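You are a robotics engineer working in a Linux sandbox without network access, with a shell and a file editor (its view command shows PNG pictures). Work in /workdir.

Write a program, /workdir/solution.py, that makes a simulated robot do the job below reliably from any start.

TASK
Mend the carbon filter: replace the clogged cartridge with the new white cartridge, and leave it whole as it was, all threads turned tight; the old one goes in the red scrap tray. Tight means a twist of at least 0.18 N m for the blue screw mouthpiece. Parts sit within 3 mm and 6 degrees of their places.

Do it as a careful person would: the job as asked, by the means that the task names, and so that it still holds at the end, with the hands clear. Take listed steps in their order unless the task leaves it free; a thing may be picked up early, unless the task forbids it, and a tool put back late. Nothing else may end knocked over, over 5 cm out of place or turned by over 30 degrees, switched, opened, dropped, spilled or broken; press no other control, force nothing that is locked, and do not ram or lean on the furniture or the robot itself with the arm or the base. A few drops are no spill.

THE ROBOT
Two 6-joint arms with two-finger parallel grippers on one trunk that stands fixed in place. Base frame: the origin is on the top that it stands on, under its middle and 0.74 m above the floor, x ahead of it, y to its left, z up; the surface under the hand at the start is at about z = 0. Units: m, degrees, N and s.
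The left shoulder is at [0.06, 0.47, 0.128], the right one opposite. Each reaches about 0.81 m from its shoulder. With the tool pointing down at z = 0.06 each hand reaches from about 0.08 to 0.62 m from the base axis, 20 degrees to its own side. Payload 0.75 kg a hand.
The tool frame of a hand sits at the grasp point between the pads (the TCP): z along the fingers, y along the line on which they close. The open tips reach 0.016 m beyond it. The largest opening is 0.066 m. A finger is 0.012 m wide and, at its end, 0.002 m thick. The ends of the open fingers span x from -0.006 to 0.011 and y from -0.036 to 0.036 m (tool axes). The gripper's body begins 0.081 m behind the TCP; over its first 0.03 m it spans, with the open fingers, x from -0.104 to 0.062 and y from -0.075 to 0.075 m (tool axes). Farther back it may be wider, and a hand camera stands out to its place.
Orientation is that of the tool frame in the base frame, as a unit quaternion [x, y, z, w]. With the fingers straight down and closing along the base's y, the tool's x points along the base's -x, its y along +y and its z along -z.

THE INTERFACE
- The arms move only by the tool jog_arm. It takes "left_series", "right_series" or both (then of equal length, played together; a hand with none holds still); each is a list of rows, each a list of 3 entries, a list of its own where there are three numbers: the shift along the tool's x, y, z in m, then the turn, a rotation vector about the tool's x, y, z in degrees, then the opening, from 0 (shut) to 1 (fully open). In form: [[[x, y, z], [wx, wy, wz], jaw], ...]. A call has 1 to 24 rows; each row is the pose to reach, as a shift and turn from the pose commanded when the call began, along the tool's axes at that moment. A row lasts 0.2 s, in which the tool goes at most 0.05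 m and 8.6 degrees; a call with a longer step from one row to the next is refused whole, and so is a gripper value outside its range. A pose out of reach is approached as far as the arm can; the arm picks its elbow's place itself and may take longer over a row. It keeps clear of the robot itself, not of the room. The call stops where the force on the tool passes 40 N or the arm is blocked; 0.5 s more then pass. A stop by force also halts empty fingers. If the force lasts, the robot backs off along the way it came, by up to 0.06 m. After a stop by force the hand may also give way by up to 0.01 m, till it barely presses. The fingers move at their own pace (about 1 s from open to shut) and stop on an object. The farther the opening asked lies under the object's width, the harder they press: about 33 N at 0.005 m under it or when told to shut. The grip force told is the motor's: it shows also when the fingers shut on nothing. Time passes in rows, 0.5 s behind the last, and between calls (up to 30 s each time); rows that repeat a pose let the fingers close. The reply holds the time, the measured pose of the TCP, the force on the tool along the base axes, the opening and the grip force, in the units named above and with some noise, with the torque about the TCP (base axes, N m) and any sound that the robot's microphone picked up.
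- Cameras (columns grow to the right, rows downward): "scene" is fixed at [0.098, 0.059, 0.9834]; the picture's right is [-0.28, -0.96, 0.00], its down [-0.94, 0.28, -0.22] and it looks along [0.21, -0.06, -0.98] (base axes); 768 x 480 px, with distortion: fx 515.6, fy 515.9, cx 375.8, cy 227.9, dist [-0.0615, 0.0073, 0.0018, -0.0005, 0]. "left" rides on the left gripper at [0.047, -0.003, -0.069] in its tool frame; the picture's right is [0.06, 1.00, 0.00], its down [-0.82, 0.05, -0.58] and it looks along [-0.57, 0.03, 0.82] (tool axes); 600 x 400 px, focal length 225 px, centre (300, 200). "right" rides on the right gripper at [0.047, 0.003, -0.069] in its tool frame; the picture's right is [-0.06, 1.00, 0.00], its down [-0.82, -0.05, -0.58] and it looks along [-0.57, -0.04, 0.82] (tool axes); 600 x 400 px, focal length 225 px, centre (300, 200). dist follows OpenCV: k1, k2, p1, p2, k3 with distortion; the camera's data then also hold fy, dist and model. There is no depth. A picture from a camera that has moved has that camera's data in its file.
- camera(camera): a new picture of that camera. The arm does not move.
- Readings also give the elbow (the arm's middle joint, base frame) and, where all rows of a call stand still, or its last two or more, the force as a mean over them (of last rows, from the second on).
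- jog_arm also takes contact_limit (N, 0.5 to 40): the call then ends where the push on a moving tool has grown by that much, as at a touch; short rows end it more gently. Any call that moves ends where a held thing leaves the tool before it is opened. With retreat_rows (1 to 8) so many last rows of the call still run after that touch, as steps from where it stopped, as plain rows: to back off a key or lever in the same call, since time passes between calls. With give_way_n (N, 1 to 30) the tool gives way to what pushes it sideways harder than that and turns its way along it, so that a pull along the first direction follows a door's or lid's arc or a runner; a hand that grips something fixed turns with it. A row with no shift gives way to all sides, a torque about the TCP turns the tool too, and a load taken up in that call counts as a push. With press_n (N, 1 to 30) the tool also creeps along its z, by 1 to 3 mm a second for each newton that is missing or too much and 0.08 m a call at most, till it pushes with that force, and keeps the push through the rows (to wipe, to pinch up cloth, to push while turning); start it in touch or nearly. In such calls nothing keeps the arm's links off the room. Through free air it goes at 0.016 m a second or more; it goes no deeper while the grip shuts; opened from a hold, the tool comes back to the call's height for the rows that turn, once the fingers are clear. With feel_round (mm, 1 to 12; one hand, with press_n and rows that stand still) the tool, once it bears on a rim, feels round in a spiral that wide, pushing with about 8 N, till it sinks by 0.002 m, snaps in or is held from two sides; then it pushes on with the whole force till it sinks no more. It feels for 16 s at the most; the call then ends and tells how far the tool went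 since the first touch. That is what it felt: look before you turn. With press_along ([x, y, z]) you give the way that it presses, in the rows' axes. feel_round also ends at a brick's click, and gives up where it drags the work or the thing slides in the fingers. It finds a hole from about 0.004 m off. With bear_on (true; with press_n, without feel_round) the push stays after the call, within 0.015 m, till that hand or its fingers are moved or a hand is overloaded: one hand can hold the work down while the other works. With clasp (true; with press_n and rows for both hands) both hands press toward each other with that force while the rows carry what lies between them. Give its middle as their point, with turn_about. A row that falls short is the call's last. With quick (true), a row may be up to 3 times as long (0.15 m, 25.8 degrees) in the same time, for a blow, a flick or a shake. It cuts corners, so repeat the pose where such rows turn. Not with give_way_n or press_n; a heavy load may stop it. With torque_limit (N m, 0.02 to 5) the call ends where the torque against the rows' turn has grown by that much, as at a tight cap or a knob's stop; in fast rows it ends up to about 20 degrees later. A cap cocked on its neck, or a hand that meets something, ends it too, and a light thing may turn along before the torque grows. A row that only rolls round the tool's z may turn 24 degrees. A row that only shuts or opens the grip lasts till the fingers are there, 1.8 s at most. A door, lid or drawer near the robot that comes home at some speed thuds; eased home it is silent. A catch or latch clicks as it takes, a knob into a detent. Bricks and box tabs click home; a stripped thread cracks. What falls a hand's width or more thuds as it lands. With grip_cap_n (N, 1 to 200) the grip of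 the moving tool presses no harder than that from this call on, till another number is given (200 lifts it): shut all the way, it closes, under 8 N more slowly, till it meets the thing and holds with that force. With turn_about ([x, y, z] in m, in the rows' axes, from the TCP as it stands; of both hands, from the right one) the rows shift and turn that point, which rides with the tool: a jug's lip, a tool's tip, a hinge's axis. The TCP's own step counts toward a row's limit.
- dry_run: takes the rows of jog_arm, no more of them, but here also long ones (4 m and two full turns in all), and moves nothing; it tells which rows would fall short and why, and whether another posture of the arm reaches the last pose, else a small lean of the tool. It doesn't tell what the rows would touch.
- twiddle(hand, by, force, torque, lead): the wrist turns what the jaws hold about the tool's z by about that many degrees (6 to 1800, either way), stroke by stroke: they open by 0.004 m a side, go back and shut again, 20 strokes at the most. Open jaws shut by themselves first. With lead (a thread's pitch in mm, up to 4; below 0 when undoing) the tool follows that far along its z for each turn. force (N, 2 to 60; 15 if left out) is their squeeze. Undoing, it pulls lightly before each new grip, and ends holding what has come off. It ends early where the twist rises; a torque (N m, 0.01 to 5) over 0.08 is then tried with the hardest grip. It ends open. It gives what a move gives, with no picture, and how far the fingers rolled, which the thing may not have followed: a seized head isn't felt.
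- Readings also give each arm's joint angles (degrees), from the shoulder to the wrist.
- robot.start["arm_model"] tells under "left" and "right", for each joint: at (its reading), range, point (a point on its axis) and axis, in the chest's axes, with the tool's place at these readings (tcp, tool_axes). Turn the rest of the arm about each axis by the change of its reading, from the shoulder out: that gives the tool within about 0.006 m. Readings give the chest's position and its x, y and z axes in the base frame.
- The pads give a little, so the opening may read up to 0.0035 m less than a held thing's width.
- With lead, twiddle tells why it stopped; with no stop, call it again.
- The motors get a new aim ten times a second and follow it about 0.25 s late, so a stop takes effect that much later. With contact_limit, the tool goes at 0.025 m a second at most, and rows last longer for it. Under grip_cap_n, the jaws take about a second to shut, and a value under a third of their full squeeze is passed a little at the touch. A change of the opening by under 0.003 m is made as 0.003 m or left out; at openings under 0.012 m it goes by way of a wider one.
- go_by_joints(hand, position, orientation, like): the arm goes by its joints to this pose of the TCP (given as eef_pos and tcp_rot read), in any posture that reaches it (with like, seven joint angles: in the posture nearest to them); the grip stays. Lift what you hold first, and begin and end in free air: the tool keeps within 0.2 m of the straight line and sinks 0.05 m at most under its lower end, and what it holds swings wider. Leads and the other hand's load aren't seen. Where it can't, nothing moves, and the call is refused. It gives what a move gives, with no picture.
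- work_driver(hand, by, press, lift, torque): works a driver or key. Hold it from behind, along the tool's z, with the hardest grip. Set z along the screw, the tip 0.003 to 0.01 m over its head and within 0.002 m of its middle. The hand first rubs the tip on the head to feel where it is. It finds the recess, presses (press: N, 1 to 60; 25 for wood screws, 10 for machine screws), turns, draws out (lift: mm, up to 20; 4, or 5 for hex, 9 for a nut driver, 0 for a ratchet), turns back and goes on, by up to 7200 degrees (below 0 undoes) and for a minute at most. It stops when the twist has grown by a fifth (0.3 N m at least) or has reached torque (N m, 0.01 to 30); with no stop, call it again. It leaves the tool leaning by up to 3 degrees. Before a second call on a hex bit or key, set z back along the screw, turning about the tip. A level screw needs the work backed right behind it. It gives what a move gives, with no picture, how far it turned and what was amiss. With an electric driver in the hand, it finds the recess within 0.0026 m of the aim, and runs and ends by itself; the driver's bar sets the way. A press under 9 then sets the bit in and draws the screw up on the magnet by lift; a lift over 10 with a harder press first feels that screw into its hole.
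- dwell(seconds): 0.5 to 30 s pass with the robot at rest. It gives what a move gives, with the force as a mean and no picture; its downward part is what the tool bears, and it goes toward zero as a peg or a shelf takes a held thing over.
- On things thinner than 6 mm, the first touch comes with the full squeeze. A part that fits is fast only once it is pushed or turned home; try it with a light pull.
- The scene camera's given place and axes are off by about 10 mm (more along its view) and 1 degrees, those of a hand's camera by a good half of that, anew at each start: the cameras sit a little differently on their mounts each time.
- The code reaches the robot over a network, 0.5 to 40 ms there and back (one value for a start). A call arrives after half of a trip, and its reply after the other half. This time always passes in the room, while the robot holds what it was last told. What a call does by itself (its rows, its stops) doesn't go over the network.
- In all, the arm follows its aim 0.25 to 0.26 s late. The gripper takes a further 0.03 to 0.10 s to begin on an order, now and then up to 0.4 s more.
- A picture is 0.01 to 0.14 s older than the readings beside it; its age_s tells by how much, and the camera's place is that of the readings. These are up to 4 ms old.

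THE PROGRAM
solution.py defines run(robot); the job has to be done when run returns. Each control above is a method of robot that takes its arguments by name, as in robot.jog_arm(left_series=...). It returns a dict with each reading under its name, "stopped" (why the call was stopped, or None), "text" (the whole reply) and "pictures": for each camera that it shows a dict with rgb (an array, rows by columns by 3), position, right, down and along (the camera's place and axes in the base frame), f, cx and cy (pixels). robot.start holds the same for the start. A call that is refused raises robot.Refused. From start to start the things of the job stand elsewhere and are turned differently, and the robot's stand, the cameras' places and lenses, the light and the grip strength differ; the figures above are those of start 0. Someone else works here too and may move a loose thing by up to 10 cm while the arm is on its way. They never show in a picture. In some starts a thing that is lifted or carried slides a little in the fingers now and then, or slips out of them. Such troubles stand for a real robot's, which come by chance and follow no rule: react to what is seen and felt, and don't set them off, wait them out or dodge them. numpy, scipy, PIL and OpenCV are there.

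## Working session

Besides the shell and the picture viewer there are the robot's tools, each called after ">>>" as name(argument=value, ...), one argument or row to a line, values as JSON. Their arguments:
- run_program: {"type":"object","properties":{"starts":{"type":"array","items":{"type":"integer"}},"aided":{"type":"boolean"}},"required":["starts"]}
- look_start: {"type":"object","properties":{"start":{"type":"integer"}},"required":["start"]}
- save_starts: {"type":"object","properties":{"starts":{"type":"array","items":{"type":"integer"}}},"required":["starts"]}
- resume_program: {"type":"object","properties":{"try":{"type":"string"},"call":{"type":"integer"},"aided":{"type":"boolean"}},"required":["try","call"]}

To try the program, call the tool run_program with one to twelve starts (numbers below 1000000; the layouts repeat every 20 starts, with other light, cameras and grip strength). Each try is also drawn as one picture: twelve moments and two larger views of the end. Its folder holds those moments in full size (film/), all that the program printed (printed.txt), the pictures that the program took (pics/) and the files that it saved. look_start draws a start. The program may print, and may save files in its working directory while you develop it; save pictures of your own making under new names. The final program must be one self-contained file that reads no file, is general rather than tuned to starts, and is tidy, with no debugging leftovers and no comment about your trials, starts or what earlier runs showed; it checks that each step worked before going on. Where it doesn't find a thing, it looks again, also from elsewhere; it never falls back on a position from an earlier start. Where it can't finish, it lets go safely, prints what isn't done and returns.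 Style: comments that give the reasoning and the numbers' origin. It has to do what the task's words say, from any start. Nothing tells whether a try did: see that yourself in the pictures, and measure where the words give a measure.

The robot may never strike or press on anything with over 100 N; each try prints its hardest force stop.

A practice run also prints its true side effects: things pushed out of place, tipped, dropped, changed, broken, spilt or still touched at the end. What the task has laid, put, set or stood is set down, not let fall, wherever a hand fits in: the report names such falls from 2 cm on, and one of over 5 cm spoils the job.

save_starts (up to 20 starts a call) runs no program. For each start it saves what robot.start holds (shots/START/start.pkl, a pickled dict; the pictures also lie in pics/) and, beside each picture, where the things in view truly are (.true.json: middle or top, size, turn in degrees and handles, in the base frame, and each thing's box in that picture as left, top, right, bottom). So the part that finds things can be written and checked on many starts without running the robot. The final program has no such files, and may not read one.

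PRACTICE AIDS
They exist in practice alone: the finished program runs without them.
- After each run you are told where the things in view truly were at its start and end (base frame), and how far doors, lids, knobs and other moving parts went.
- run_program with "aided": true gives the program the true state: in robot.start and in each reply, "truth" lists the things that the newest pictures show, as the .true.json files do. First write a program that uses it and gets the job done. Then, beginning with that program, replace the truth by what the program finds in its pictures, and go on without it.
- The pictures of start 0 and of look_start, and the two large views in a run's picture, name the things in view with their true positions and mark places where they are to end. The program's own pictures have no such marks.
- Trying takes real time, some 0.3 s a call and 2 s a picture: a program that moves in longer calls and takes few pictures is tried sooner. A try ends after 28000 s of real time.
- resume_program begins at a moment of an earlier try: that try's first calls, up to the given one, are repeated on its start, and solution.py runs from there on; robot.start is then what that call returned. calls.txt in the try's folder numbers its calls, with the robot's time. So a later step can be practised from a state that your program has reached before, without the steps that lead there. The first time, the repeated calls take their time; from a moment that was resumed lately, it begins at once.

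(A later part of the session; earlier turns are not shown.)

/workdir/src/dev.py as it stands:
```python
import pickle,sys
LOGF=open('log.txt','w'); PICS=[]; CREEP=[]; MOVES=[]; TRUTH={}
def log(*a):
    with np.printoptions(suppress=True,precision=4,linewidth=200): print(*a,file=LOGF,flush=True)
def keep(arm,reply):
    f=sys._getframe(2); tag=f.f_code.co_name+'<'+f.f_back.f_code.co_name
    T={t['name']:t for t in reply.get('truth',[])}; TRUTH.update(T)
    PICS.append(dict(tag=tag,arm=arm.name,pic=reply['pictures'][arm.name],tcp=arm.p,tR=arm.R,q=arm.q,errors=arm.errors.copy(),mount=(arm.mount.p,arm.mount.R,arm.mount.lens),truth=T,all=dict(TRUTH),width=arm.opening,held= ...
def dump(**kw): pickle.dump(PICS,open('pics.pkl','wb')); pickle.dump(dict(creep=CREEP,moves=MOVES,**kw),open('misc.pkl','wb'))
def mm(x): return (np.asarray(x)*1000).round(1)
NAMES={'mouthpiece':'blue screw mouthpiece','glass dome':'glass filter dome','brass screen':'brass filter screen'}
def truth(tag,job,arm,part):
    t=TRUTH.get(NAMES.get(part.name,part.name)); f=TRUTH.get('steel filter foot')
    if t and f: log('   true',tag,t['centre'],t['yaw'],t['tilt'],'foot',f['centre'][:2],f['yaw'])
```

```bash
cd /workdir && python3 build.py && wc -l src/*.py solution.py && cat build.py && cat src/1_base.py src/1_kit.py
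```

```text
    52 src/1_base.py
    47 src/1_kit.py
   202 src/2_view.py
   260 src/3_arm.py
   300 src/4_bench.py
   353 src/5_job.py
   136 src/aided.py
   137 src/aided2.py
    14 src/dev.py
    12 src/ident.py
    15 src/probe.py
  1228 solution.py
  2756 total
import sys,glob,re
final='final' in sys.argv
files=sorted(glob.glob('/workdir/src/[0-9]_*.py'))
extra=[a for a in sys.argv[1:] if a.endswith('.py')]
if extra: files=[f for f in files if int(f.split('/')[-1][0])<=int(sys.argv[1])]+extra
txt=''
for f in files:
    txt+=open(f).read()
    if f.endswith('1_base.py') and not final: txt+=open('/workdir/src/dev.py').read()
if final: txt=''.join(l for l in txt.splitlines(True) if '#DEV' not in l)
open('/workdir/solution.py','w').write(txt.rstrip()+'\n')
from collections import namedtuple

import cv2
import numpy as np
from scipy.optimize import least_squares, lsq_linear
from scipy.spatial.transform import Rotation

UP = np.array([0.0, 0.0, 1.0])


class Trouble(Exception):
    """A step has failed for good."""


class Retry(Trouble):
    """A step has failed in a way that looking again and starting it anew can mend."""


def turn(vector):
    """Rotation matrix of a rotation vector in radians."""
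    return cv2.Rodrigues(np.asarray(vector, float))[0]


def turn_vector(matrix):
    return Rotation.from_matrix(matrix).as_rotvec()


def unit(v):
    return v / np.linalg.norm(v, axis=-1, keepdims=True)


def at(p, z):
    """The point at height z over p."""
    return np.array([p[0], p[1], z])


def apart(a, b):
    """Distance seen from above."""
    return np.linalg.norm((np.asarray(a) - b)[..., :2], axis=-1)


def square(centre, reach, step, heights=(0,)):
    """A grid of points round centre."""
    ticks = np.arange(-reach, reach + 1e-9, step)
    return centre + np.stack(np.meshgrid(ticks, ticks, heights, indexing='ij'), -1).reshape(-1, 3)


def soft(residuals):
    """Residuals whose squares grow only like a logarithm, so that stray edges count little."""
    return np.sign(residuals) * np.sqrt(np.log1p(residuals ** 2))


# ---------------------------------------------------------------- the kit
# Sizes (m) are those of the parts themselves, measured in close pictures and between the fingers.

BOARD = 0.011  # top of the green work board
TRAY_FLOOR, TRAY_RIM, TRAY_SIZE = 0.015, 0.029, np.array([0.095, 0.12])
ROD_TIP = 0.116  # the parts are stacked on a rod that stands in the filter's foot
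TIGHT_SEAT = 0.103  # bottom of the mouthpiece when it is screwed home

# A circle on a part, z above its bottom, across which a feature of the picture rises outward.
# Of a wall's lower rim only the near side is an outline, of its upper rim only the far side;
# slope tells how much the surface there faces up.
Ring = namedtuple('Ring', 'z radius feature side slope', defaults=[0])
NEAR, FAR, ROUND = 1, -1, 0
# Where a part was seen: the middle of its bottom, its axis, the share of its rings that was
# found, and the edge points on each.
Sighting = namedtuple('Sighting', 'base axis quality edges')


class Part:
    """A round part. It is held at grasp above its bottom, where it is width wide. The rod
    enters it at hole above its bottom, and on the rod its bottom rests at the height seat."""

    def __init__(self, name, rings, height, width=0, grasp=0, seat=BOARD, hole=0):
        self.name, self.rings = name, [Ring(*ring) for ring in rings]
        self.height, self.width, self.grasp, self.seat, self.hole = height, width, grasp, seat, hole
        self.radius = max(ring.radius for ring in self.rings)
        self.opening = width + 0.018


FOOT = Part('filter foot', [(0.0145, 0.05435, 'green', ROUND)], height=0.016)
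MOUTHPIECE = Part('mouthpiece', [(0.0005, 0.0159, 'yellow', NEAR), (0.016, 0.016, 'yellow', FAR),
                                 (0.036, 0.0084, 'yellow', FAR), (0.0362, 0.0047, 'light', ROUND)],
                  height=0.036, width=0.03, grasp=0.0195, seat=0.1105)
# All that shows of the glass is the dark line of its shoulder, with an edge on either side.
DOME = Part('glass dome', [(0.0723, 0.0281, 'light', NEAR, 0.35), (0.076, 0.0243, 'light', FAR, 0.35),
                           (0.0723, 0.0267, 'dark', NEAR, 0.35), (0.0736, 0.0243, 'dark', FAR, 0.35)],
            height=0.076, width=0.0565, grasp=0.058, seat=0.027, hole=0.0735)
SCREEN = Part('brass screen', [(0.0004, 0.0213, 'blue', NEAR), (0.002, 0.0213, 'blue', FAR)],
              height=0.015, width=0.016, grasp=0.0195, seat=0.071)
CLOGGED = Part('clogged cartridge', [(0.0004, 0.0207, 'blue', NEAR), (0.04, 0.021, 'blue', FAR),
                                     (0.039, 0.0044, 'light', ROUND)],
               height=0.04, width=0.041, grasp=0.03, seat=0.031)
WHITE = Part('white cartridge', [(0.0007, 0.0214, 'not pale', NEAR), (0.0397, 0.0214, 'green', FAR),
                                 (0.0385, 0.0045, 'light', ROUND)],
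             height=0.04, width=0.041, grasp=0.03, seat=0.031)
```

```bash
cd /workdir && cat src/2_view.py
```

```text
# ---------------------------------------------------------------- pictures

# Three edges of the open finger on the tool's +y side as the hand camera sees them (tool
# frame, measured by triangulation), and their mirror images for the other finger.
FINGER_EDGES = np.array([[[17.96, 53.37, -30], [8.27, 34.68, 16]],
                         [[8.27, 33, 16], [-1.48, 33, 16]],
                         [[-1.48, 33, 16], [-19.03, 37.69, -35]]]) / 1000
FINGER_EDGES = np.r_[FINGER_EDGES, FINGER_EDGES[:, ::-1] * [1, -1, 1]]
FULL_OPENING = 0.066


class Camera:
    """A pinhole camera at p with the axes (right, down, along) in the columns of R."""

    def __init__(self, p, R, lens):
        self.p, self.R, self.lens = p, R, lens
        self.f, self.centre = lens[0], np.array(lens[1:]) - 0.5

    def pixels(self, points):
        local = (points - self.p) @ self.R
        return self.centre + self.f * local[..., :2] / np.maximum(local[..., 2:], 1e-3)

    def on_plane(self, pixels, origin, normal=UP):
        flat = (np.asarray(pixels) - self.centre) / self.f
        rays = np.concatenate([flat, np.ones_like(flat[..., :1])], -1) @ self.R.T
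        return self.p + rays * ((origin - self.p) @ normal / (rays @ normal))[..., None]

    def off_circle(self, pixels, centre, radius, normal=UP):
        """How many pixels each edge point lies outside the circle."""
        nudged = pixels + np.array([[[0, 0]], [[0.1, 0]], [[0, 0.1]]])
        r = np.linalg.norm(self.on_plane(nudged, centre, normal) - centre, axis=-1)
        return 0.1 * (r[0] - radius) / np.hypot(r[1] - r[0], r[2] - r[0])

    def finger_lines(self, opening=FULL_OPENING):
        """Ends and outward normals of the finger edges, for a camera in the tool frame."""
        inward = np.sign(FINGER_EDGES) * [0, (FULL_OPENING - opening) / 2, 0]
        ends = self.pixels(FINGER_EDGES - inward)
        return ends, unit((ends[:, 1] - ends[:, 0])[:, ::-1] * [-1, 1])


def sample(image, pixels):
    """Bilinear values of an image at an array of pixel positions."""
    flat = np.asarray(pixels, np.float32).reshape(-1, pixels.shape[-2], 2)
    parts = [cv2.remap(image, flat[i:i + 30000], None, cv2.INTER_LINEAR,
                       borderMode=cv2.BORDER_REPLICATE) for i in range(0, len(flat), 30000)]
    return np.concatenate(parts).reshape(pixels.shape[:-1] + image.shape[2:])


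def find_edges(image, pixels, normals, reach):
    """The steepest rise of the image along each normal: its place and its height."""
    steps = np.arange(-reach - 1, reach + 1.01, 0.5)
    lines = pixels[:, None] + steps[:, None] * normals[:, None]
    sideways = normals[:, None, ::-1] * [-1, 1]
    profile = sum(sample(image, lines + k * sideways) for k in (-1, 0, 1)) / 3
    rise = profile[:, 4:] - profile[:, :-4]
    best = np.clip(rise.argmax(1), 1, rise.shape[1] - 2)
    a, b, c = (rise[np.arange(len(best)), best + k] for k in (-1, 0, 1))
    offset = steps[best + 2] + 0.5 * np.clip((a - c) / np.minimum(2 * (a - 2 * b + c), -1e-9), -1, 1)
    return pixels + offset[:, None] * normals, np.where((b >= a) & (b >= c), b, 0)


def fit_mount(picture, given):
    """Where the camera truly sits on the hand, from the outline of the open fingers.

    Returns the camera in the tool frame and the share of the outline that fits."""
    light = np.log(cv2.GaussianBlur(picture['rgb'].sum(2, dtype=np.float32), (0, 0), 0.7) + 30)
    share = np.linspace(0.1, 0.9, 12)[:, None]
    points = (FINGER_EDGES[:, :1] * (1 - share) + FINGER_EDGES[:, 1:] * share).reshape(-1, 3)
    normals = given.finger_lines()[1].repeat(len(share), 0)

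    def camera(x):
        return Camera(given.p + x[:3] / 1000, turn(np.radians(x[3:])) @ given.R, given.lens)

    def misfit(x):
        return np.sum((edges - camera(x).pixels(points)) * normals, 1)[rise > 0.1]

    # The mount is off by some 5 mm and half a degree, so 14 mm each way covers it.
    shifts = np.mgrid[-14:15, -14:15, -14:15].reshape(3, -1).T
    pixels = given.pixels(points - shifts[:, None] / 1000)
    contrast = sample(light, pixels + 3 * normals) - sample(light, pixels - 3 * normals)
    x = np.r_[shifts[np.clip(contrast, -0.12, 0.4).sum(1).argmax()], 0.0, 0.0, 0.0]
    for reach in (6, 3, 2):
        edges, rise = find_edges(light, camera(x).pixels(points), normals, reach)
        x = least_squares(lambda x: np.r_[soft(misfit(x) / 0.5), x[:3] / 5, x[3:] / 0.4], x).x
    return camera(x), np.sum(np.abs(misfit(x)) < 0.7) / len(points)


class View(Camera):
    """A picture of a hand camera, placed in the base frame."""

    def __init__(self, picture, arm):
        self.arm, self.q, self.opening = arm, arm.q, arm.opening
        self.place()
        self.fingers = arm.mount.finger_lines(arm.opening)
        self.rgb = cv2.GaussianBlur(picture['rgb'].astype(np.float32), (0, 0), 0.7)
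        r, g, b = cv2.split(self.rgb)
        total = r + g + b + 30
        # Ratios and logarithms don't depend on the light. Each is scaled so that it rises by
        # about 1 across a clear edge.
        level = cv2.GaussianBlur(total, (0, 0), 5)
        self.feature = {'green': 20 * (g - r) / level, 'blue': 5 * (b - r) / level,
                        'yellow': 5 * (r - b) / level, 'light': 2.5 * np.log(total),
                        'dark': -2.5 * np.log(total),
                        'not pale': 10 * (g - r) / level - 1.5 * np.log(total)}

    def place(self):
        mount = self.arm.mount
        p, R = self.tool = self.arm.true_pose(self.q, self.arm.errors)
        super().__init__(p + R @ mount.p, R @ mount.R, mount.lens)

    def shows(self, points):
        """Which points are in the picture and not behind a finger."""
        pixels = self.pixels(points)
        ends, normals = self.fingers
        within = pixels @ normals.T - np.sum(ends[:, 0] * normals, 1) < 3
        behind = within[..., :3].all(-1) | within[..., 3:].all(-1)
        between = np.abs((points - self.tool[0]) @ self.tool[1][:, 1]) < self.opening / 2 + 0.002
        framed = ((pixels > 4) & (pixels < np.array(self.rgb.shape[1::-1]) - 5)).all(-1)
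        return framed & (between | ~behind)

    def outline(self, ring, base, axis, n):
        """Pixels of a ring of a part at base (or at many), their outward normals, and which show."""
        angle = np.linspace(0, 2 * np.pi, n, endpoint=False)[:, None]
        x = unit(np.cross([0.01, 1, 0], axis))
        spokes = np.cos(angle) * x + np.sin(angle) * np.cross(axis, x)
        points = (base + ring.z * axis)[..., None, :] + ring.radius * spokes
        pixels = self.pixels(points)
        tangent = np.roll(pixels, -1, -2) - np.roll(pixels, 1, -2)
        normals = unit(tangent[..., ::-1] * [1, -1] + 1e-9)
        normals *= np.sign(np.sum(normals * (pixels - pixels.mean(-2, keepdims=True)), -1, keepdims=True))
        facing = np.sum((self.p - points) * (spokes + ring.slope * axis), -1)
        return pixels, normals, self.shows(points) & (facing * ring.side >= 0)

    def search(self, part, bases, axis=UP):
        """The one of many places at which the part's rings meet the clearest edges."""
        total, count = 0, 0
        for ring in part.rings:
            pixels, normals, shown = self.outline(ring, bases, axis, 24)
            image = self.feature[ring.feature]
            rise = sample(image, pixels + 1.5 * normals) - sample(image, pixels - 1.5 * normals)
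            total, count = total + np.sum(np.clip(rise, -0.3, 1) * shown, -1), count + shown.sum(-1)
        # The added count keeps a place of which little shows from winning.
        return bases[np.argmax(total / (count + 8))]

    def edges(self, ring, base, axis, reach):
        """The edge points found along a ring, and how many were looked for."""
        pixels, normals, shown = self.outline(ring, base, axis, 72 if ring.radius > 0.01 else 36)
        found, rise = find_edges(self.feature[ring.feature], pixels, normals, reach)
        return found[shown & (rise > 0.3)], shown.sum()

    def fit(self, part, base, axis=UP, height=0.001, tilt=0.01):
        """The pose near the given one that fits the edges best.

        height (m) and tilt (degrees) tell how far these may be off."""
        scale = np.r_[0.01, 0.01, height, np.radians([tilt, tilt])]

        def pose(x):
            return base + (x * scale)[:3], turn(np.r_[(x * scale)[3:], 0]) @ axis

        def misfits(x):
            p, a = pose(x)
            return [self.off_circle(points, p + ring.z * a, ring.radius, a)
                    for ring, (points, _) in zip(part.rings, found)]

        x = np.zeros(5)
        for reach in (4, 3, 2):
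            found = [self.edges(ring, *pose(x), reach) for ring in part.rings]
            x = least_squares(lambda x: np.r_[x, 0.7 * soft(np.concatenate(misfits(x)) / 0.6)], x,
                              max_nfev=10).x
        inliers = [points[np.abs(off) < 1.2] for (points, _), off in zip(found, misfits(x))]
        looked_for = max(30, sum(n for _, n in found))
        return Sighting(*pose(x), sum(map(len, inliers)) / looked_for, inliers)

    def find(self, part, bases, height=0.001):
        """The best sighting of an upright part at or near one of the given places."""
        return self.fit(part, self.search(part, bases), height=height)

    def colours(self, points):
        """How green the picture is at the points; nan where they don't show."""
        return np.where(self.shows(points), sample(self.feature['green'], self.pixels(points)), np.nan)

    def ground(self, z, step):
        """A square of points at height z that covers the clear part of the picture."""
        middle = self.on_plane(self.centre * [1, 0.5], UP * z)
        points = square(middle, 0.28, step)
        return points.reshape(int(np.sqrt(len(points))), -1, 3)

    def find_tray(self):
        """The middle of the red tray, and the share of it that the picture shows."""
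        step = 0.003
        points = self.ground((TRAY_FLOOR + TRAY_RIM) / 2, step)
        # The tray reads about -8; brass and the clogged cartridge, the next reddest, -3.
        red = (self.colours(points) < -5).astype(np.uint8)
        n, labels, stats, _ = cv2.connectedComponentsWithStats(cv2.dilate(red, np.ones((7, 7))))
        if n < 2:
            return None, 0
        cells = points[(labels == 1 + stats[1:, cv2.CC_STAT_AREA].argmax()) & (red > 0)]
        middle, size, _ = cv2.minAreaRect(cells[:, :2].astype(np.float32) * 1000)
        share = np.sort(size) / 1000 / TRAY_SIZE
        return at(np.array(middle) / 1000, TRAY_FLOOR), np.minimum(share, 1 / (share + 1e-9)).prod()
```

```bash
cd /workdir && cat src/3_arm.py
```

```text
# ---------------------------------------------------------------- arms

FREE_JOINTS = [0, 1, 3, 4, 5, 6]  # the third of the seven joints is locked
SHOULDER, WRIST_ROLL = np.eye(6)[[1, 5]]
# How far each joint's command must lead before its friction gives, in either direction, and the
# time constant (s) with which the joint creeps after a smaller lead. All are measured.
LEAD_PLUS = np.radians([0.12, 0.75, 0.45, 0.22, 0.3, 0.2])
LEAD_MINUS = np.radians([0.12, 1.4, 0.45, 0.22, 0.3, 0.2])
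CREEP_TIME = np.array([15, 30, 9, 18, 10, 15])
SHOULDER_STIFFNESS = 120  # N m per radian of lead, from the force readings
HAND_LENGTH = 0.2  # from the wrist to the TCP, by the arm model
ARM_LENGTH = 0.606  # upper arm and forearm, which are about equally long
LEANS = sorted(range(-36, 37, 2), key=abs)


class Arm:
    """One arm, moved in a frame from which the errors of its joint readings are taken out."""

    def __init__(self, robot, name):
        self.robot, self.name = robot, name
        start = robot.start
        model, chest = start['arm_model'][name], np.array(start['chest position'])
        self.q0 = np.radians(model['at'])[FREE_JOINTS]
        self.points = np.array(model['point'])[FREE_JOINTS] + chest
        self.axes = unit(np.array(model['axis'])[FREE_JOINTS])
        self.p0 = model['tcp'] + chest
        self.R0 = Rotation.from_matrix(np.transpose(model['tool_axes'])).as_matrix()
        self.shoulder = self.points[1]
        self.side = np.sign(self.shoulder[1])
        self.roll_sign = -np.sign(self.axes[5] @ self.R0[:, 2])
        picture = start['pictures'][name]
        p, R = self.camera_pose(picture)
        lens = (picture['f'], picture['cx'], picture['cy'])
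        self.mount = self.given_mount = Camera(self.R0.T @ (p - self.p0), self.R0.T @ R, lens)
        self.errors = np.zeros(7)  # of the six joint readings, and of the height
        self.sag = np.zeros(6)  # lead of the command at which no joint creeps
        self.jaw = 1.0
        self.held = None  # the part in the fingers
        self.read(start)
        self.command = self.q

    @staticmethod
    def camera_pose(picture):
        axes = np.transpose([picture['right'], picture['down'], picture['along']])
        return np.array(picture['position']), Rotation.from_matrix(axes).as_matrix()

    def forward(self, q):
        """Position, axes and Jacobian of the tool for joint angles q."""
        R, shift, axes, points = np.eye(3), np.zeros(3), [], []
        for axis, point, angle in zip(self.axes, self.points, q - self.q0):
            axes.append(R @ axis)
            points.append(R @ point + shift)
            R = R @ turn(axis * angle)
            shift = points[-1] - R @ point
        p = R @ self.p0 + shift
        return p, R @ self.R0, np.vstack([np.cross(axes, p - points).T, np.transpose(axes)])

    def inverse(self, p, R, q):
        for _ in range(60):
            p1, R1, J = self.forward(q)
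            miss = np.r_[p - p1, turn_vector(R @ R1.T)]
            if np.abs(miss).max() < 1e-7:
                break
            step = np.linalg.solve(J.T @ J + 1e-7 * np.eye(6), J.T @ miss)
            q = q + step * min(1, 0.3 / np.abs(step).max())
        return q

    def true_pose(self, q, errors):
        p, R, _ = self.forward(q + errors[:6])
        return p + UP * errors[6], R

    def true_joints(self, p, R, q):
        return self.inverse(p - UP * self.errors[6], R, q + self.errors[:6]) - self.errors[:6]

    def place(self, q):
        self.q = q
        self.p, self.R = self.true_pose(q, self.errors)

    def read(self, reply):
        self.reply = reply  #DEV
        self.reading = {key[len(self.name) + 1:]: np.array(value) for key, value in reply.items()
                        if key.startswith(self.name + '_')}
        self.opening = float(self.reading['grip_width'])
        R = Rotation.from_quat(self.reading['tcp_rot']).as_matrix()
        guess = np.radians(self.reading['joint angles'])[FREE_JOINTS]
        self.place(self.inverse(self.reading['eef_pos'], R, guess))

    def picture(self):
        """A new picture; its camera data give the tool's axes with one more digit."""
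        reply = self.robot.camera(camera=self.name)
        picture = reply['pictures'][self.name]
        R = self.camera_pose(picture)[1] @ self.given_mount.R.T
        self.place(self.inverse(self.reading['eef_pos'], R, self.q))
        self.shot = reply  #DEV
        return picture

    def look(self):
        view = View(self.picture(), self)
        keep(self, self.shot)  #DEV
        return view

    def outward(self, p):
        return unit(at(p - self.shoulder, 0))

    def axes_for(self, p, roll=0, lean=0):
        """Tool down with the camera toward the shoulder, its tip leant away from the camera,
        and all that rolled about the vertical. The pads stay upright. Angles in degrees."""
        x = self.outward(p)
        y = np.cross(UP, x)
        return turn(UP * np.radians(roll)) @ turn(-y * np.radians(lean)) @ np.c_[-x, y, -UP]

    def reaches(self, p, R, spare=1.0):
        """Whether the elbow stays bent there, off the wall behind the shoulder, and the arm off
        the robot's trunk, which it meets when swung in by 76 degrees."""
        x, y, z = p - HAND_LENGTH * R[:, 2] - self.shoulder
        stretch = np.linalg.norm([x, y, z]) / ARM_LENGTH
        upper_arm = np.arctan2(z, np.hypot(x, y)) + np.arccos(min(stretch, 1))
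        return (stretch < 0.995 - 0.02 * spare and np.degrees(upper_arm) < 97 - 4 * spare
                and np.degrees(np.arctan2(-self.side * y, x)) < 76 - 3 * spare)

    def easy_axes(self, p, roll=0):
        """The least leant attitude in which the arm gets to p, or None."""
        attitudes = (self.axes_for(p, roll + more * self.side, lean)
                     for more in (0, 30, -30, 60, -60) for lean in LEANS)
        return next((R for R in attitudes if self.reaches(p, R)), None)

    def send(self, rows, command, **limits):
        """One call of jog_arm. Says whether one of the given limits ended it."""
        reply = self.robot.jog_arm(**{self.name + '_series': rows}, **limits)
        self.read(reply)
        fell_short = any('out of reach' in key for key in reply)
        self.command = self.q if reply['stopped'] or fell_short else command
        if reply['stopped'] or fell_short: log('STOP', self.name, reply['stopped'], fell_short, self.p)  #DEV
        if self.held and self.opening < self.held.width - 0.006:
            part, self.held = self.held, None
            raise Retry(f'the {part.name} is not in the fingers')
        if reply['stopped'] and not limits:
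            raise Retry(f'the {self.name} arm was stopped: {reply["stopped"]}')
        return bool(reply['stopped'])

    def play(self, path):
        """Commands up to 24 sets of joint angles, one a row."""
        p0, R0, _ = self.forward(self.command)
        self.send([[list(R0.T @ (p - p0)), list(np.degrees(turn_vector(R0.T @ R))), self.jaw]
                   for p, R, _ in map(self.forward, path)], path[-1])

    def relax(self):
        """Takes the lead out of the command, so that the arm neither creeps nor presses."""
        self.play([self.q + self.sag] * 3)
        if 'mean force' in self.reading:
            # The force reading is the motors' effort, so it tells how much of the shoulder's
            # lead really pushes and how much only makes up for sag.
            lever = self.p - HAND_LENGTH * self.R[:, 2] - self.shoulder
            effort = np.cross(lever, self.reading['mean force']) @ self.forward(self.q)[2][3:, 1]
            error = self.command[1] - self.q[1] + effort / SHOULDER_STIFFNESS - self.sag[1]
            self.sag[1] += 0.7 * error

    def joint_path(self, p, R, step):
        """Joint angles along an arc round the shoulder, on which the reach stays in bounds."""
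        swing = np.arcsin(np.cross(self.outward(self.p), self.outward(p))[2])
        guess = self.q.copy()
        guess[0] += swing * self.axes[0, 2]
        guess[5] = np.arctan2(*(R[:2, 1] @ self.axes_for(p)[:2, :2])) * self.roll_sign
        change = self.true_joints(p, R, guess) - self.q
        attitudes = [self.true_pose(self.q + change * k / 8, self.errors)[1] for k in range(9)]
        turned = sum(np.linalg.norm(turn_vector(a.T @ b)) for a, b in zip(attitudes, attitudes[1:]))
        n = int(max(np.linalg.norm(p - self.p) / step, np.degrees(turned) / 6)) + 1
        begin, end = self.p - self.shoulder, turn(-UP * swing) @ (p - self.shoulder)
        path = [self.q]
        for share in np.arange(1, n + 1) / n:
            point = self.shoulder + turn(UP * swing * share) @ (begin + (end - begin) * share)
            attitude = self.true_pose(self.q + change * share, self.errors)[1]
            path.append(self.true_joints(point, attitude, path[-1]))
        return path[1:]

    def move(self, p, R=None, careful=False):
        """Moves the tool, each joint led by what its friction needs. A careful move goes in
        stages of 9 mm and gives up, at some 5 N, where the tool stays behind; it says whether it
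        got through."""
        R = self.easy_axes(p) if R is None else R
        if R is None or not self.reaches(p, R, spare=0):
            raise Retry(f'a place is out of reach of the {self.name} arm')
        start, way = self.q, unit(p - self.p + 1e-9)
        path = self.joint_path(p, R, 0.003 if careful else 0.03)
        goal, lead, commands = start, np.zeros(6), []
        for q in path:
            # A joint is left alone till it is a tenth of a degree behind: it would only jump.
            due = np.abs(q - goal) > np.radians([0.08, 0.12, 0.12, 0.12, 0.12, 0.2])
            lead = np.where(due, np.where(q > goal, LEAD_PLUS, -LEAD_MINUS), lead)
            goal = np.where(due, q, goal)
            commands.append(goal + self.sag + lead)
        rows, through = 3 if careful else 23, True
        for i in range(0, len(path), rows):
            stage = commands[i:i + rows]
            self.play(stage + stage[-1:])
            behind = (self.true_pose(path[i + len(stage) - 1], self.errors)[0] - self.p) @ way
            if careful and behind > 0.007:
                through = False
                break
        if not careful:
            # What a long move misses by is sag. That of the shoulder is measured in relax.
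            self.sag += 0.4 * (1 - SHOULDER) * (np.abs(goal - start) > np.radians(2)) * (goal - self.q)
        self.relax()
        MOVES.append((self.name, careful, goal - start, goal - self.q, p - self.p, self.sag.copy()))  #DEV
        return through

    def settle(self, p, R, within, point=np.zeros(3)):
        """Brings a point of the tool frame to p. Sliding joints stop a millimetre or two off,
        so the rest is crept, with leads that are too small to make them slide."""
        def miss():
            return np.r_[p - self.p - self.R @ point, turn_vector(R @ self.R.T)]

        for _ in range(3):
            if np.linalg.norm(miss()[:3]) > 0.003 or np.linalg.norm(miss()[3:]) > np.radians(1.2):
                self.move(p - R @ point, R)
        weights = np.array([1, 1, 0.4, 0.03, 0.03, 0.01])
        seconds = 8
        gain, most = 1 - np.exp(-seconds / CREEP_TIME), 0.75 * LEAD_PLUS
        self.picture()
        e0, n = miss(), 0  #DEV
        for _ in range(14):
            if np.linalg.norm(miss()[:3] * weights[:3]) < within:
                break
            J = weights[:, None] * self.forward(self.q + self.errors[:6])[2] * gain * most
            push = most * lsq_linear(np.r_[J, 3e-5 * np.eye(6)] * 1000,
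                                     np.r_[miss() * weights, np.zeros(6)] * 1000, (-1, 1)).x
            before = self.q
            self.play([before + self.sag + push])
            self.read(self.robot.dwell(seconds=seconds - 1.2))
            self.picture()
            self.sag += 0.6 * np.clip(push - (self.q - before) / gain, -most, most)
            CREEP.append((self.name, self.reply['time'], push, self.sag.copy(), before, self.q, miss())); n += 1  #DEV
        self.play([self.q + self.sag])
        log('  settle', n, (e0[:3] * 1000).round(1), (miss()[:3] * 1000).round(1), np.degrees(np.linalg.norm(miss()[3:])).round(2))  #DEV

    def sink(self, depth):
        """Lowers the tool with the shoulder alone. At the shoulder's height that is a vertical
        way, and truer than one on which all joints slide. Gives up at some 5 N."""
        start, top = self.q, self.p[2]
        lever = -self.forward(start)[2][2, 1]
        for asked in np.arange(0.002, depth + 0.012, 0.002):
            self.play([start + self.sag + SHOULDER * (LEAD_PLUS + asked / lever)] * 2)
            sunk = top - self.p[2]
            if sunk > depth or asked - sunk > 0.009:
                break
        log('  sink', round(depth * 1000, 1), round(asked * 1000, 1), round(sunk * 1000, 1))  #DEV
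        self.relax()

    def roll(self, degrees, **limits):
        """Turns the wrist alone, counter-clockwise from above. Says if a limit ended it."""
        n = int(abs(degrees) / 23) + 1
        rows = [[[0, 0, 0], [0, 0, -degrees * k / n], self.jaw] for k in range(1, n + 1)]
        command = self.command + WRIST_ROLL * np.radians(degrees) * self.roll_sign
        return self.send(rows + rows[-1:], command, **limits)

    def grip(self, opening):
        self.jaw = min(1.0, opening / FULL_OPENING)
        self.play([self.command])
```

```bash
cd /workdir && cat src/4_bench.py
```

```text
# ---------------------------------------------------------------- the bench

SEEN = 0.55  # a sighting's least quality; a wrong place hardly gets to 0.45
TRAVEL_HEIGHT = 0.18  # of the empty hand: its tips pass 0.017 over the loose mouthpiece
CARRY_HEIGHT = ROD_TIP + 0.017  # of a carried part's bottom


class Calibration:
    """The errors of the arms' readings and the filter's place, from many views of the filter.

    Its foot and its mouthpiece lie on one vertical at known heights. That fixes the tilt and
    height of each hand, and views from several sides fix the rest."""

    # How far each unknown may be off, after the task's figures: six joints, the height, and
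    # what the fit to the fingers has left of the camera's shift and turn.
    SPREAD = np.r_[np.radians([1.5] * 3 + [2.5] * 3), 0.002, [0.0003] * 3, np.radians([0.15] * 3)]
    # Outward and sideways from the filter, height, roll and lean of the hand.
    POSES = [(-0.03, 0, 0.2, 0, 0), (-0.05, 0, 0.23, 0, 0), (-0.03, 0.04, 0.18, 0, 0),
             (-0.07, 0, 0.19, 0, 20), (-0.09, 0, 0.15, 0, 0), (-0.03, -0.04, 0.18, 0, 0),
             (-0.005, 0, 0.172, -70, 0), (-0.005, 0, 0.172, 70, 0), (0, 0, 0.165, 0, 0)]

    def __init__(self, arms, foot):
        self.guess = self.foot = foot
        self.mounts = {arm: arm.mount for arm in arms}
        self.x = np.zeros(2 + len(arms) * len(self.SPREAD))
        self.circles = []

    def unpack(self, x):
        models = {arm: (e[:7], Camera(mount.p + e[7:10], turn(e[10:]) @ mount.R, mount.lens))
                  for (arm, mount), e in zip(self.mounts.items(), x[2:].reshape(2, -1) * self.SPREAD)}
        return self.guess + at(x * 0.02, 0), models

    def misfit(self, x):
        foot, models = self.unpack(x)
        residuals = [x]
        for view, circles in self.circles:
            errors, mount = models[view.arm]
            p, R = view.arm.true_pose(view.q, errors)
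            camera = Camera(p + R @ mount.p, R @ mount.R, mount.lens)
            residuals += [0.45 * soft(camera.off_circle(points, at(foot, z), radius) / 0.6)
                          for z, radius, points in circles]
        return np.concatenate(residuals)

    def add(self, view):
        """Takes in a view. Says whether the filter was seen in it."""
        first = all(other.arm is not view.arm for other, _ in self.circles)
        places = (0.04, 0.002, (-0.012, -0.006, 0, 0.006, 0.012)) if first else (0.012, 0.001, (-0.004, 0, 0.004))
        circles = []
        for part, z in ((FOOT, BOARD), (MOUTHPIECE, TIGHT_SEAT)):
            base = view.search(part, square(at(self.foot, z), *places))
            seen = view.fit(part, base, height=0.01, tilt=3 if first else 1)
            log('   cal', view.arm.name, part.name, round(seen.quality, 2), mm(seen.base - at(self.foot, z)))  #DEV
            if seen.quality > 0.45:
                # The mouthpiece's ribbed skirt helps to find it, but is too rough to measure by.
                circles += [(z + ring.z, ring.radius, points) for ring, points
                            in zip(part.rings, seen.edges) if part is FOOT or ring.radius < 0.01]
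        if circles:
            self.circles.append((view, circles))
            self.x = least_squares(self.misfit, self.x, max_nfev=5).x
            self.foot, models = self.unpack(self.x)
            for arm, model in models.items():
                arm.errors, arm.mount = model
                arm.place(arm.q)
        return len(circles) > 1


def hand_points(opening):
    """Points on the underside of the hand, in the tool frame, after the task's figures."""
    body = [(x, y, -0.081) for x in np.linspace(-0.104, 0.062, 9) for y in np.linspace(-0.075, 0.075, 9)]
    camera = [(x, y, -0.06) for x in (0.04, 0.07) for y in (-0.02, 0, 0.02)]
    # A finger grows from its tip by 0.42 a unit of height outward, and by 0.3 to either side.
    fingers = [(x * (0.008 + 0.3 * up), y * (opening / 2 + 0.003 + 0.42 * up), 0.016 - up)
               for up in np.linspace(0, 0.09, 10) for x in (-1, 0, 1) for y in (-1, 1)]
    return np.array(body + camera + fingers)


class Bench:
    """Where things are, and how the hands get about among them."""

    def __init__(self, robot):
        self.arms = [Arm(robot, 'left'), Arm(robot, 'right')]
        self.foot = self.tray = None
        self.places = {}  # the middle of each part's bottom
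        self.spots = np.zeros((0, 3))  # bare board to stand a part on
        self.easel = np.inf  # x at which the leaflet's easel stands on the board

    def on_rod(self, base):
        return apart(base, self.foot) < 0.015

    def in_tray(self, base):
        return apart(base, self.tray) < 0.035

    def nearest_arm(self, p):
        return min(self.arms, key=lambda arm: apart(p, arm.shoulder))

    def home(self, arm):
        """Parks an arm on its own side, clear of the other one and of the easel."""
        rest = arm.shoulder + [0.32, -0.14 * arm.side, 0.12]
        if apart(arm.p, rest) > 0.03:
            self.rise(arm)
            arm.move(rest)

    @staticmethod
    def safe_height(arm):
        return CARRY_HEIGHT + arm.held.grasp if arm.held else TRAVEL_HEIGHT

    def rise(self, arm):
        p = at(arm.p, self.safe_height(arm))
        if arm.p[2] < p[2] - 0.008:
            arm.move(p, arm.R if arm.reaches(p, arm.R, spare=0.5) else None)

    def travel(self, arm, p, R=None):
        """Up, over all things and down to p, with the other arm out of the way."""
        self.home(self.arms[arm is self.arms[0]])
        if apart(arm.p, p) > 0.015:
            self.rise(arm)
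            over = at(p, self.safe_height(arm))
            if p[2] < over[2] - 0.005:
                arm.move(over, R if R is not None and arm.reaches(over, R) else None)
        arm.move(p, R)

    def sweep(self, arm, azimuth):
        """Views along a line from the shoulder, swung in by azimuth degrees from straight ahead."""
        way = turn(UP * np.radians(-azimuth * arm.side))[:, 0]
        views = []
        for out in (0.22, 0.32, 0.44):
            p = at(arm.shoulder + out * way, 0.25)
            self.travel(arm, p)
            views.append(arm.look())
        return views

    def survey(self):
        """Finds the filter, calibrates the arms on it, and maps what else is there."""
        for arm in self.arms:
            arm.mount, share = fit_mount(arm.robot.start['pictures'][arm.name], arm.given_mount)
            self.home(arm)
            other, other_share = fit_mount(arm.picture(), arm.given_mount)
            log('mount', share, other_share, mm(other.p - arm.mount.p))  #DEV
            if other_share > share:
                arm.mount = other
        views = []
        for azimuth in (55, 35, 68):
            for arm in self.arms:
                views += self.sweep(arm, azimuth)
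            # Till the arms are calibrated, things seem up to 0.015 too high or low.
            seen = max((view.find(FOOT, self.visible(view, FOOT, BOARD + dz, 0.003), height=0.01)
                        for view in views[-6:] for dz in (-0.012, 0, 0.012)),
                       key=lambda seen: len(seen.edges[0]))
            log('foot', seen.base, seen.quality, len(seen.edges[0]))  #DEV
            if len(seen.edges[0]) > 30:
                break
        else:
            raise Trouble('the filter was not found')
        views += self.calibrate(at(seen.base, BOARD))
        for view in views:
            view.place()
        self.map_board(views)
        self.tray, share = max((view.find_tray() for view in views), key=lambda found: found[1])
        if share < 0.3:
            raise Trouble('the scrap tray was not found')
        self.places = {part: at(self.foot, part.seat) for part in (MOUTHPIECE, DOME, SCREEN, CLOGGED)}
        seen = max((self.search_board(view, WHITE) for view in views[:-12]), key=lambda seen: seen.quality)
        self.places[WHITE] = at(seen.base, BOARD)
        log('survey', self.foot, 'tray', self.tray, round(share, 2), 'white', seen.base, round(seen.quality, 2), 'easel', self.easel, len(self.spots))  #DEV
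        if seen.quality < SEEN and not self.look_for(WHITE):
            raise Trouble('the white cartridge was not found')

    def calibrate(self, foot):
        calibration, views = Calibration(self.arms, foot), []
        # The nearer arm sees the filter best. It comes last, as it then stays to work.
        for arm in sorted(self.arms, key=lambda arm: -apart(foot, arm.shoulder)):
            good = 0
            for out, aside, z, roll, lean in calibration.POSES:
                foot, way = calibration.foot, arm.outward(calibration.foot)
                out -= max(0, apart(foot, arm.shoulder) - 0.54)  # as far as the arm reaches upright
                p = at(foot + out * way + aside * np.cross(UP, way), z)
                R = arm.axes_for(p, roll, lean)
                if arm.reaches(p, R, spare=0.5):
                    self.home(self.arms[arm is self.arms[0]])
                    arm.move(p, R)
                    views.append(arm.look())
                    good += calibration.add(views[-1])
            log('cal', arm.name, good, np.degrees(arm.errors[:6]).round(2), mm(arm.errors[6]), calibration.foot, calibration.misfit(calibration.x)[28:].std())  #DEV
            if good < 2:
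                raise Trouble(f'the {arm.name} hand did not get a clear view of the filter')
        self.foot = calibration.foot
        return views

    def map_board(self, views):
        """Bare board is what any view shows about as green as the board round the filter."""
        step = 0.005
        cells = square(self.foot, 0.35, step)
        cells = cells.reshape(int(np.sqrt(len(cells))), -1, 3)
        bare, distance = np.zeros(cells.shape[:2], bool), apart(cells, self.foot)
        for arm in self.arms:
            colours = np.array([view.colours(cells) for view in views if view.arm is arm])
            board = np.nanmedian(colours[:, (distance > 0.08) & (distance < 0.13)])
            bare |= (colours > board - 0.6).any(0)
        room = step * cv2.distanceTransform(np.pad(bare, 1).astype(np.uint8), cv2.DIST_L2, 5)[1:-1, 1:-1]
        self.spots = cells[::2, ::2][room[::2, ::2] > 0.042]
        offsets = cells - self.foot
        covered = ~bare & (offsets[..., 0] > 0.09) & (np.abs(offsets[..., 1]) < 0.1)
        self.easel = np.median(cells[covered.argmax(0), 0, 0][covered.any(0)]) if covered.any() else np.inf
        cv2.imwrite('bare.png', cv2.resize(bare[::-1, ::-1] * np.uint8(120) + (room[::-1, ::-1] > 0.042) * np.uint8(120), None, fx=2, fy=2))  #DEV

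    @staticmethod
    def visible(view, part, z, step):
        """The places at height z at which a view would show a part."""
        bases = view.ground(z, step).reshape(-1, 3)
        return bases[view.shows(bases + UP * part.height)]

    def search_board(self, view, part):
        bases = self.visible(view, part, BOARD, 0.002)
        free = apart(bases, self.foot) > FOOT.radius + 0.01
        for other, place in self.places.items():
            free &= (apart(bases, place) > 0.025) | (other is part)
        return view.find(part, bases[free], height=0.003)

    def look_for(self, part):
        """Searches the board for a part, from ever farther round the place where it last was."""
        rounds = [(0, 1, TRAVEL_HEIGHT), (0.1, 5, 0.22), (0.22, 8, 0.25)]
        for radius, count, z in rounds:
            for angle in np.arange(count) * 2 * np.pi / count:
                p = at(self.places[part] + radius * turn(UP * angle)[:, 0], z)
                arm = self.nearest_arm(p)
                if p[0] < self.easel - 0.04 and arm.easy_axes(p) is not None:
                    self.travel(arm, p)
                    seen = self.search_board(arm.look(), part)
                    log('look_for', part.name, p, seen.base, round(seen.quality, 2))  #DEV
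                    if seen.quality > SEEN:
                        self.places[part] = at(seen.base, BOARD)
                        return True
        return False

    def find_foot(self, view):
        """Measures the filter's place anew; it stands loose and may have been shifted."""
        seen = view.find(FOOT, square(self.foot, 0.008, 0.001))
        if seen.quality < 0.4:
            seen = view.find(FOOT, self.visible(view, FOOT, BOARD, 0.002))
        if seen.quality < 0.4:
            raise Retry('the filter is not to be seen')
        shift = at(seen.base - self.foot, 0)
        log('  foot', mm(shift), round(seen.quality, 2), len(seen.edges[0]))  #DEV
        self.places = {part: place + shift * self.on_rod(place) for part, place in self.places.items()}
        self.foot = self.foot + shift
        if np.linalg.norm(shift) > 0.012:
            raise Retry('the filter has been moved')

    def clearance(self, part, base, R):
        """The gap between the hand that takes a part at base and everything else."""
        points = base + UP * part.grasp + hand_points(part.opening) @ R.T
        things = [(place, other.radius, place[2] + other.height)
                  for other, place in self.places.items() if other is not part]
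        # The foot has a nozzle that stands out to 0.075.
        things += [(self.foot, 0.075, DOME.seat), (self.foot, 0.005, ROD_TIP),
                   (self.tray, np.linalg.norm(TRAY_SIZE) / 2, TRAY_RIM)]
        gaps = [np.maximum(apart(points, middle) - radius, points[:, 2] - top).min()
                for middle, radius, top in things if apart(middle, base) > 0.035]
        # The easel leans back by 0.73 a unit of height; a little less is counted on.
        return min(gaps + [(self.easel + 0.65 * points[:, 2] - points[:, 0]).min()])

    def top(self, part, base):
        """The height that the fingertips must clear to get round a part."""
        return max(base[2] + part.height, ROD_TIP * self.on_rod(base))

    def attitude(self, arm, part, base, lean):
        """How a hand with that lean can take or leave a part at base, or None."""
        on_rod = self.on_rod(base)
        highest = max(self.top(part, base) + 0.03, (CARRY_HEIGHT if on_rod else 0.04) + part.grasp)
        for roll in (0,) if on_rod else (0, 30, -30, 60, -60, 90, -90):
            R = arm.axes_for(base, roll, lean)
            if (arm.reaches(base + UP * part.grasp, R) and arm.reaches(at(base, highest), R)
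                    and self.clearance(part, base, R) > 0.008):
                return R
        return None

    def plan(self, part, source, target):
        """The arm, and its attitudes at both ends, that carries a part upright; or None.

        At the rod the lean is kept small, so that the camera still sees the foot."""
        most = 14 if self.on_rod(source) or self.on_rod(target) else 30
        for lean in (lean for lean in LEANS if abs(lean) <= most):
            for arm in sorted(self.arms, key=lambda arm: apart(source, arm.shoulder)):
                there = self.attitude(arm, part, target, lean)
                here = None if there is None else self.attitude(arm, part, source, lean)
                if here is not None:
                    return arm, here, there
        return None

    def free_spots(self, part):
        """Where a part may be stood, the handiest first: near the filter, away from the easel."""
        free = (apart(self.spots, self.foot) > 0.125) & (apart(self.spots, self.tray) > 0.11)
        for other, place in self.places.items():
            free &= (apart(self.spots, place) > 0.095) | (other is part)
        spots, shoulder = self.spots[free], self.nearest_arm(self.foot).shoulder
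        cost = (apart(spots, self.foot) + 0.3 * apart(spots, shoulder)
                + 0.5 * np.maximum(0, spots[:, 0] - self.foot[0]))
        return spots[np.argsort(cost)]
```

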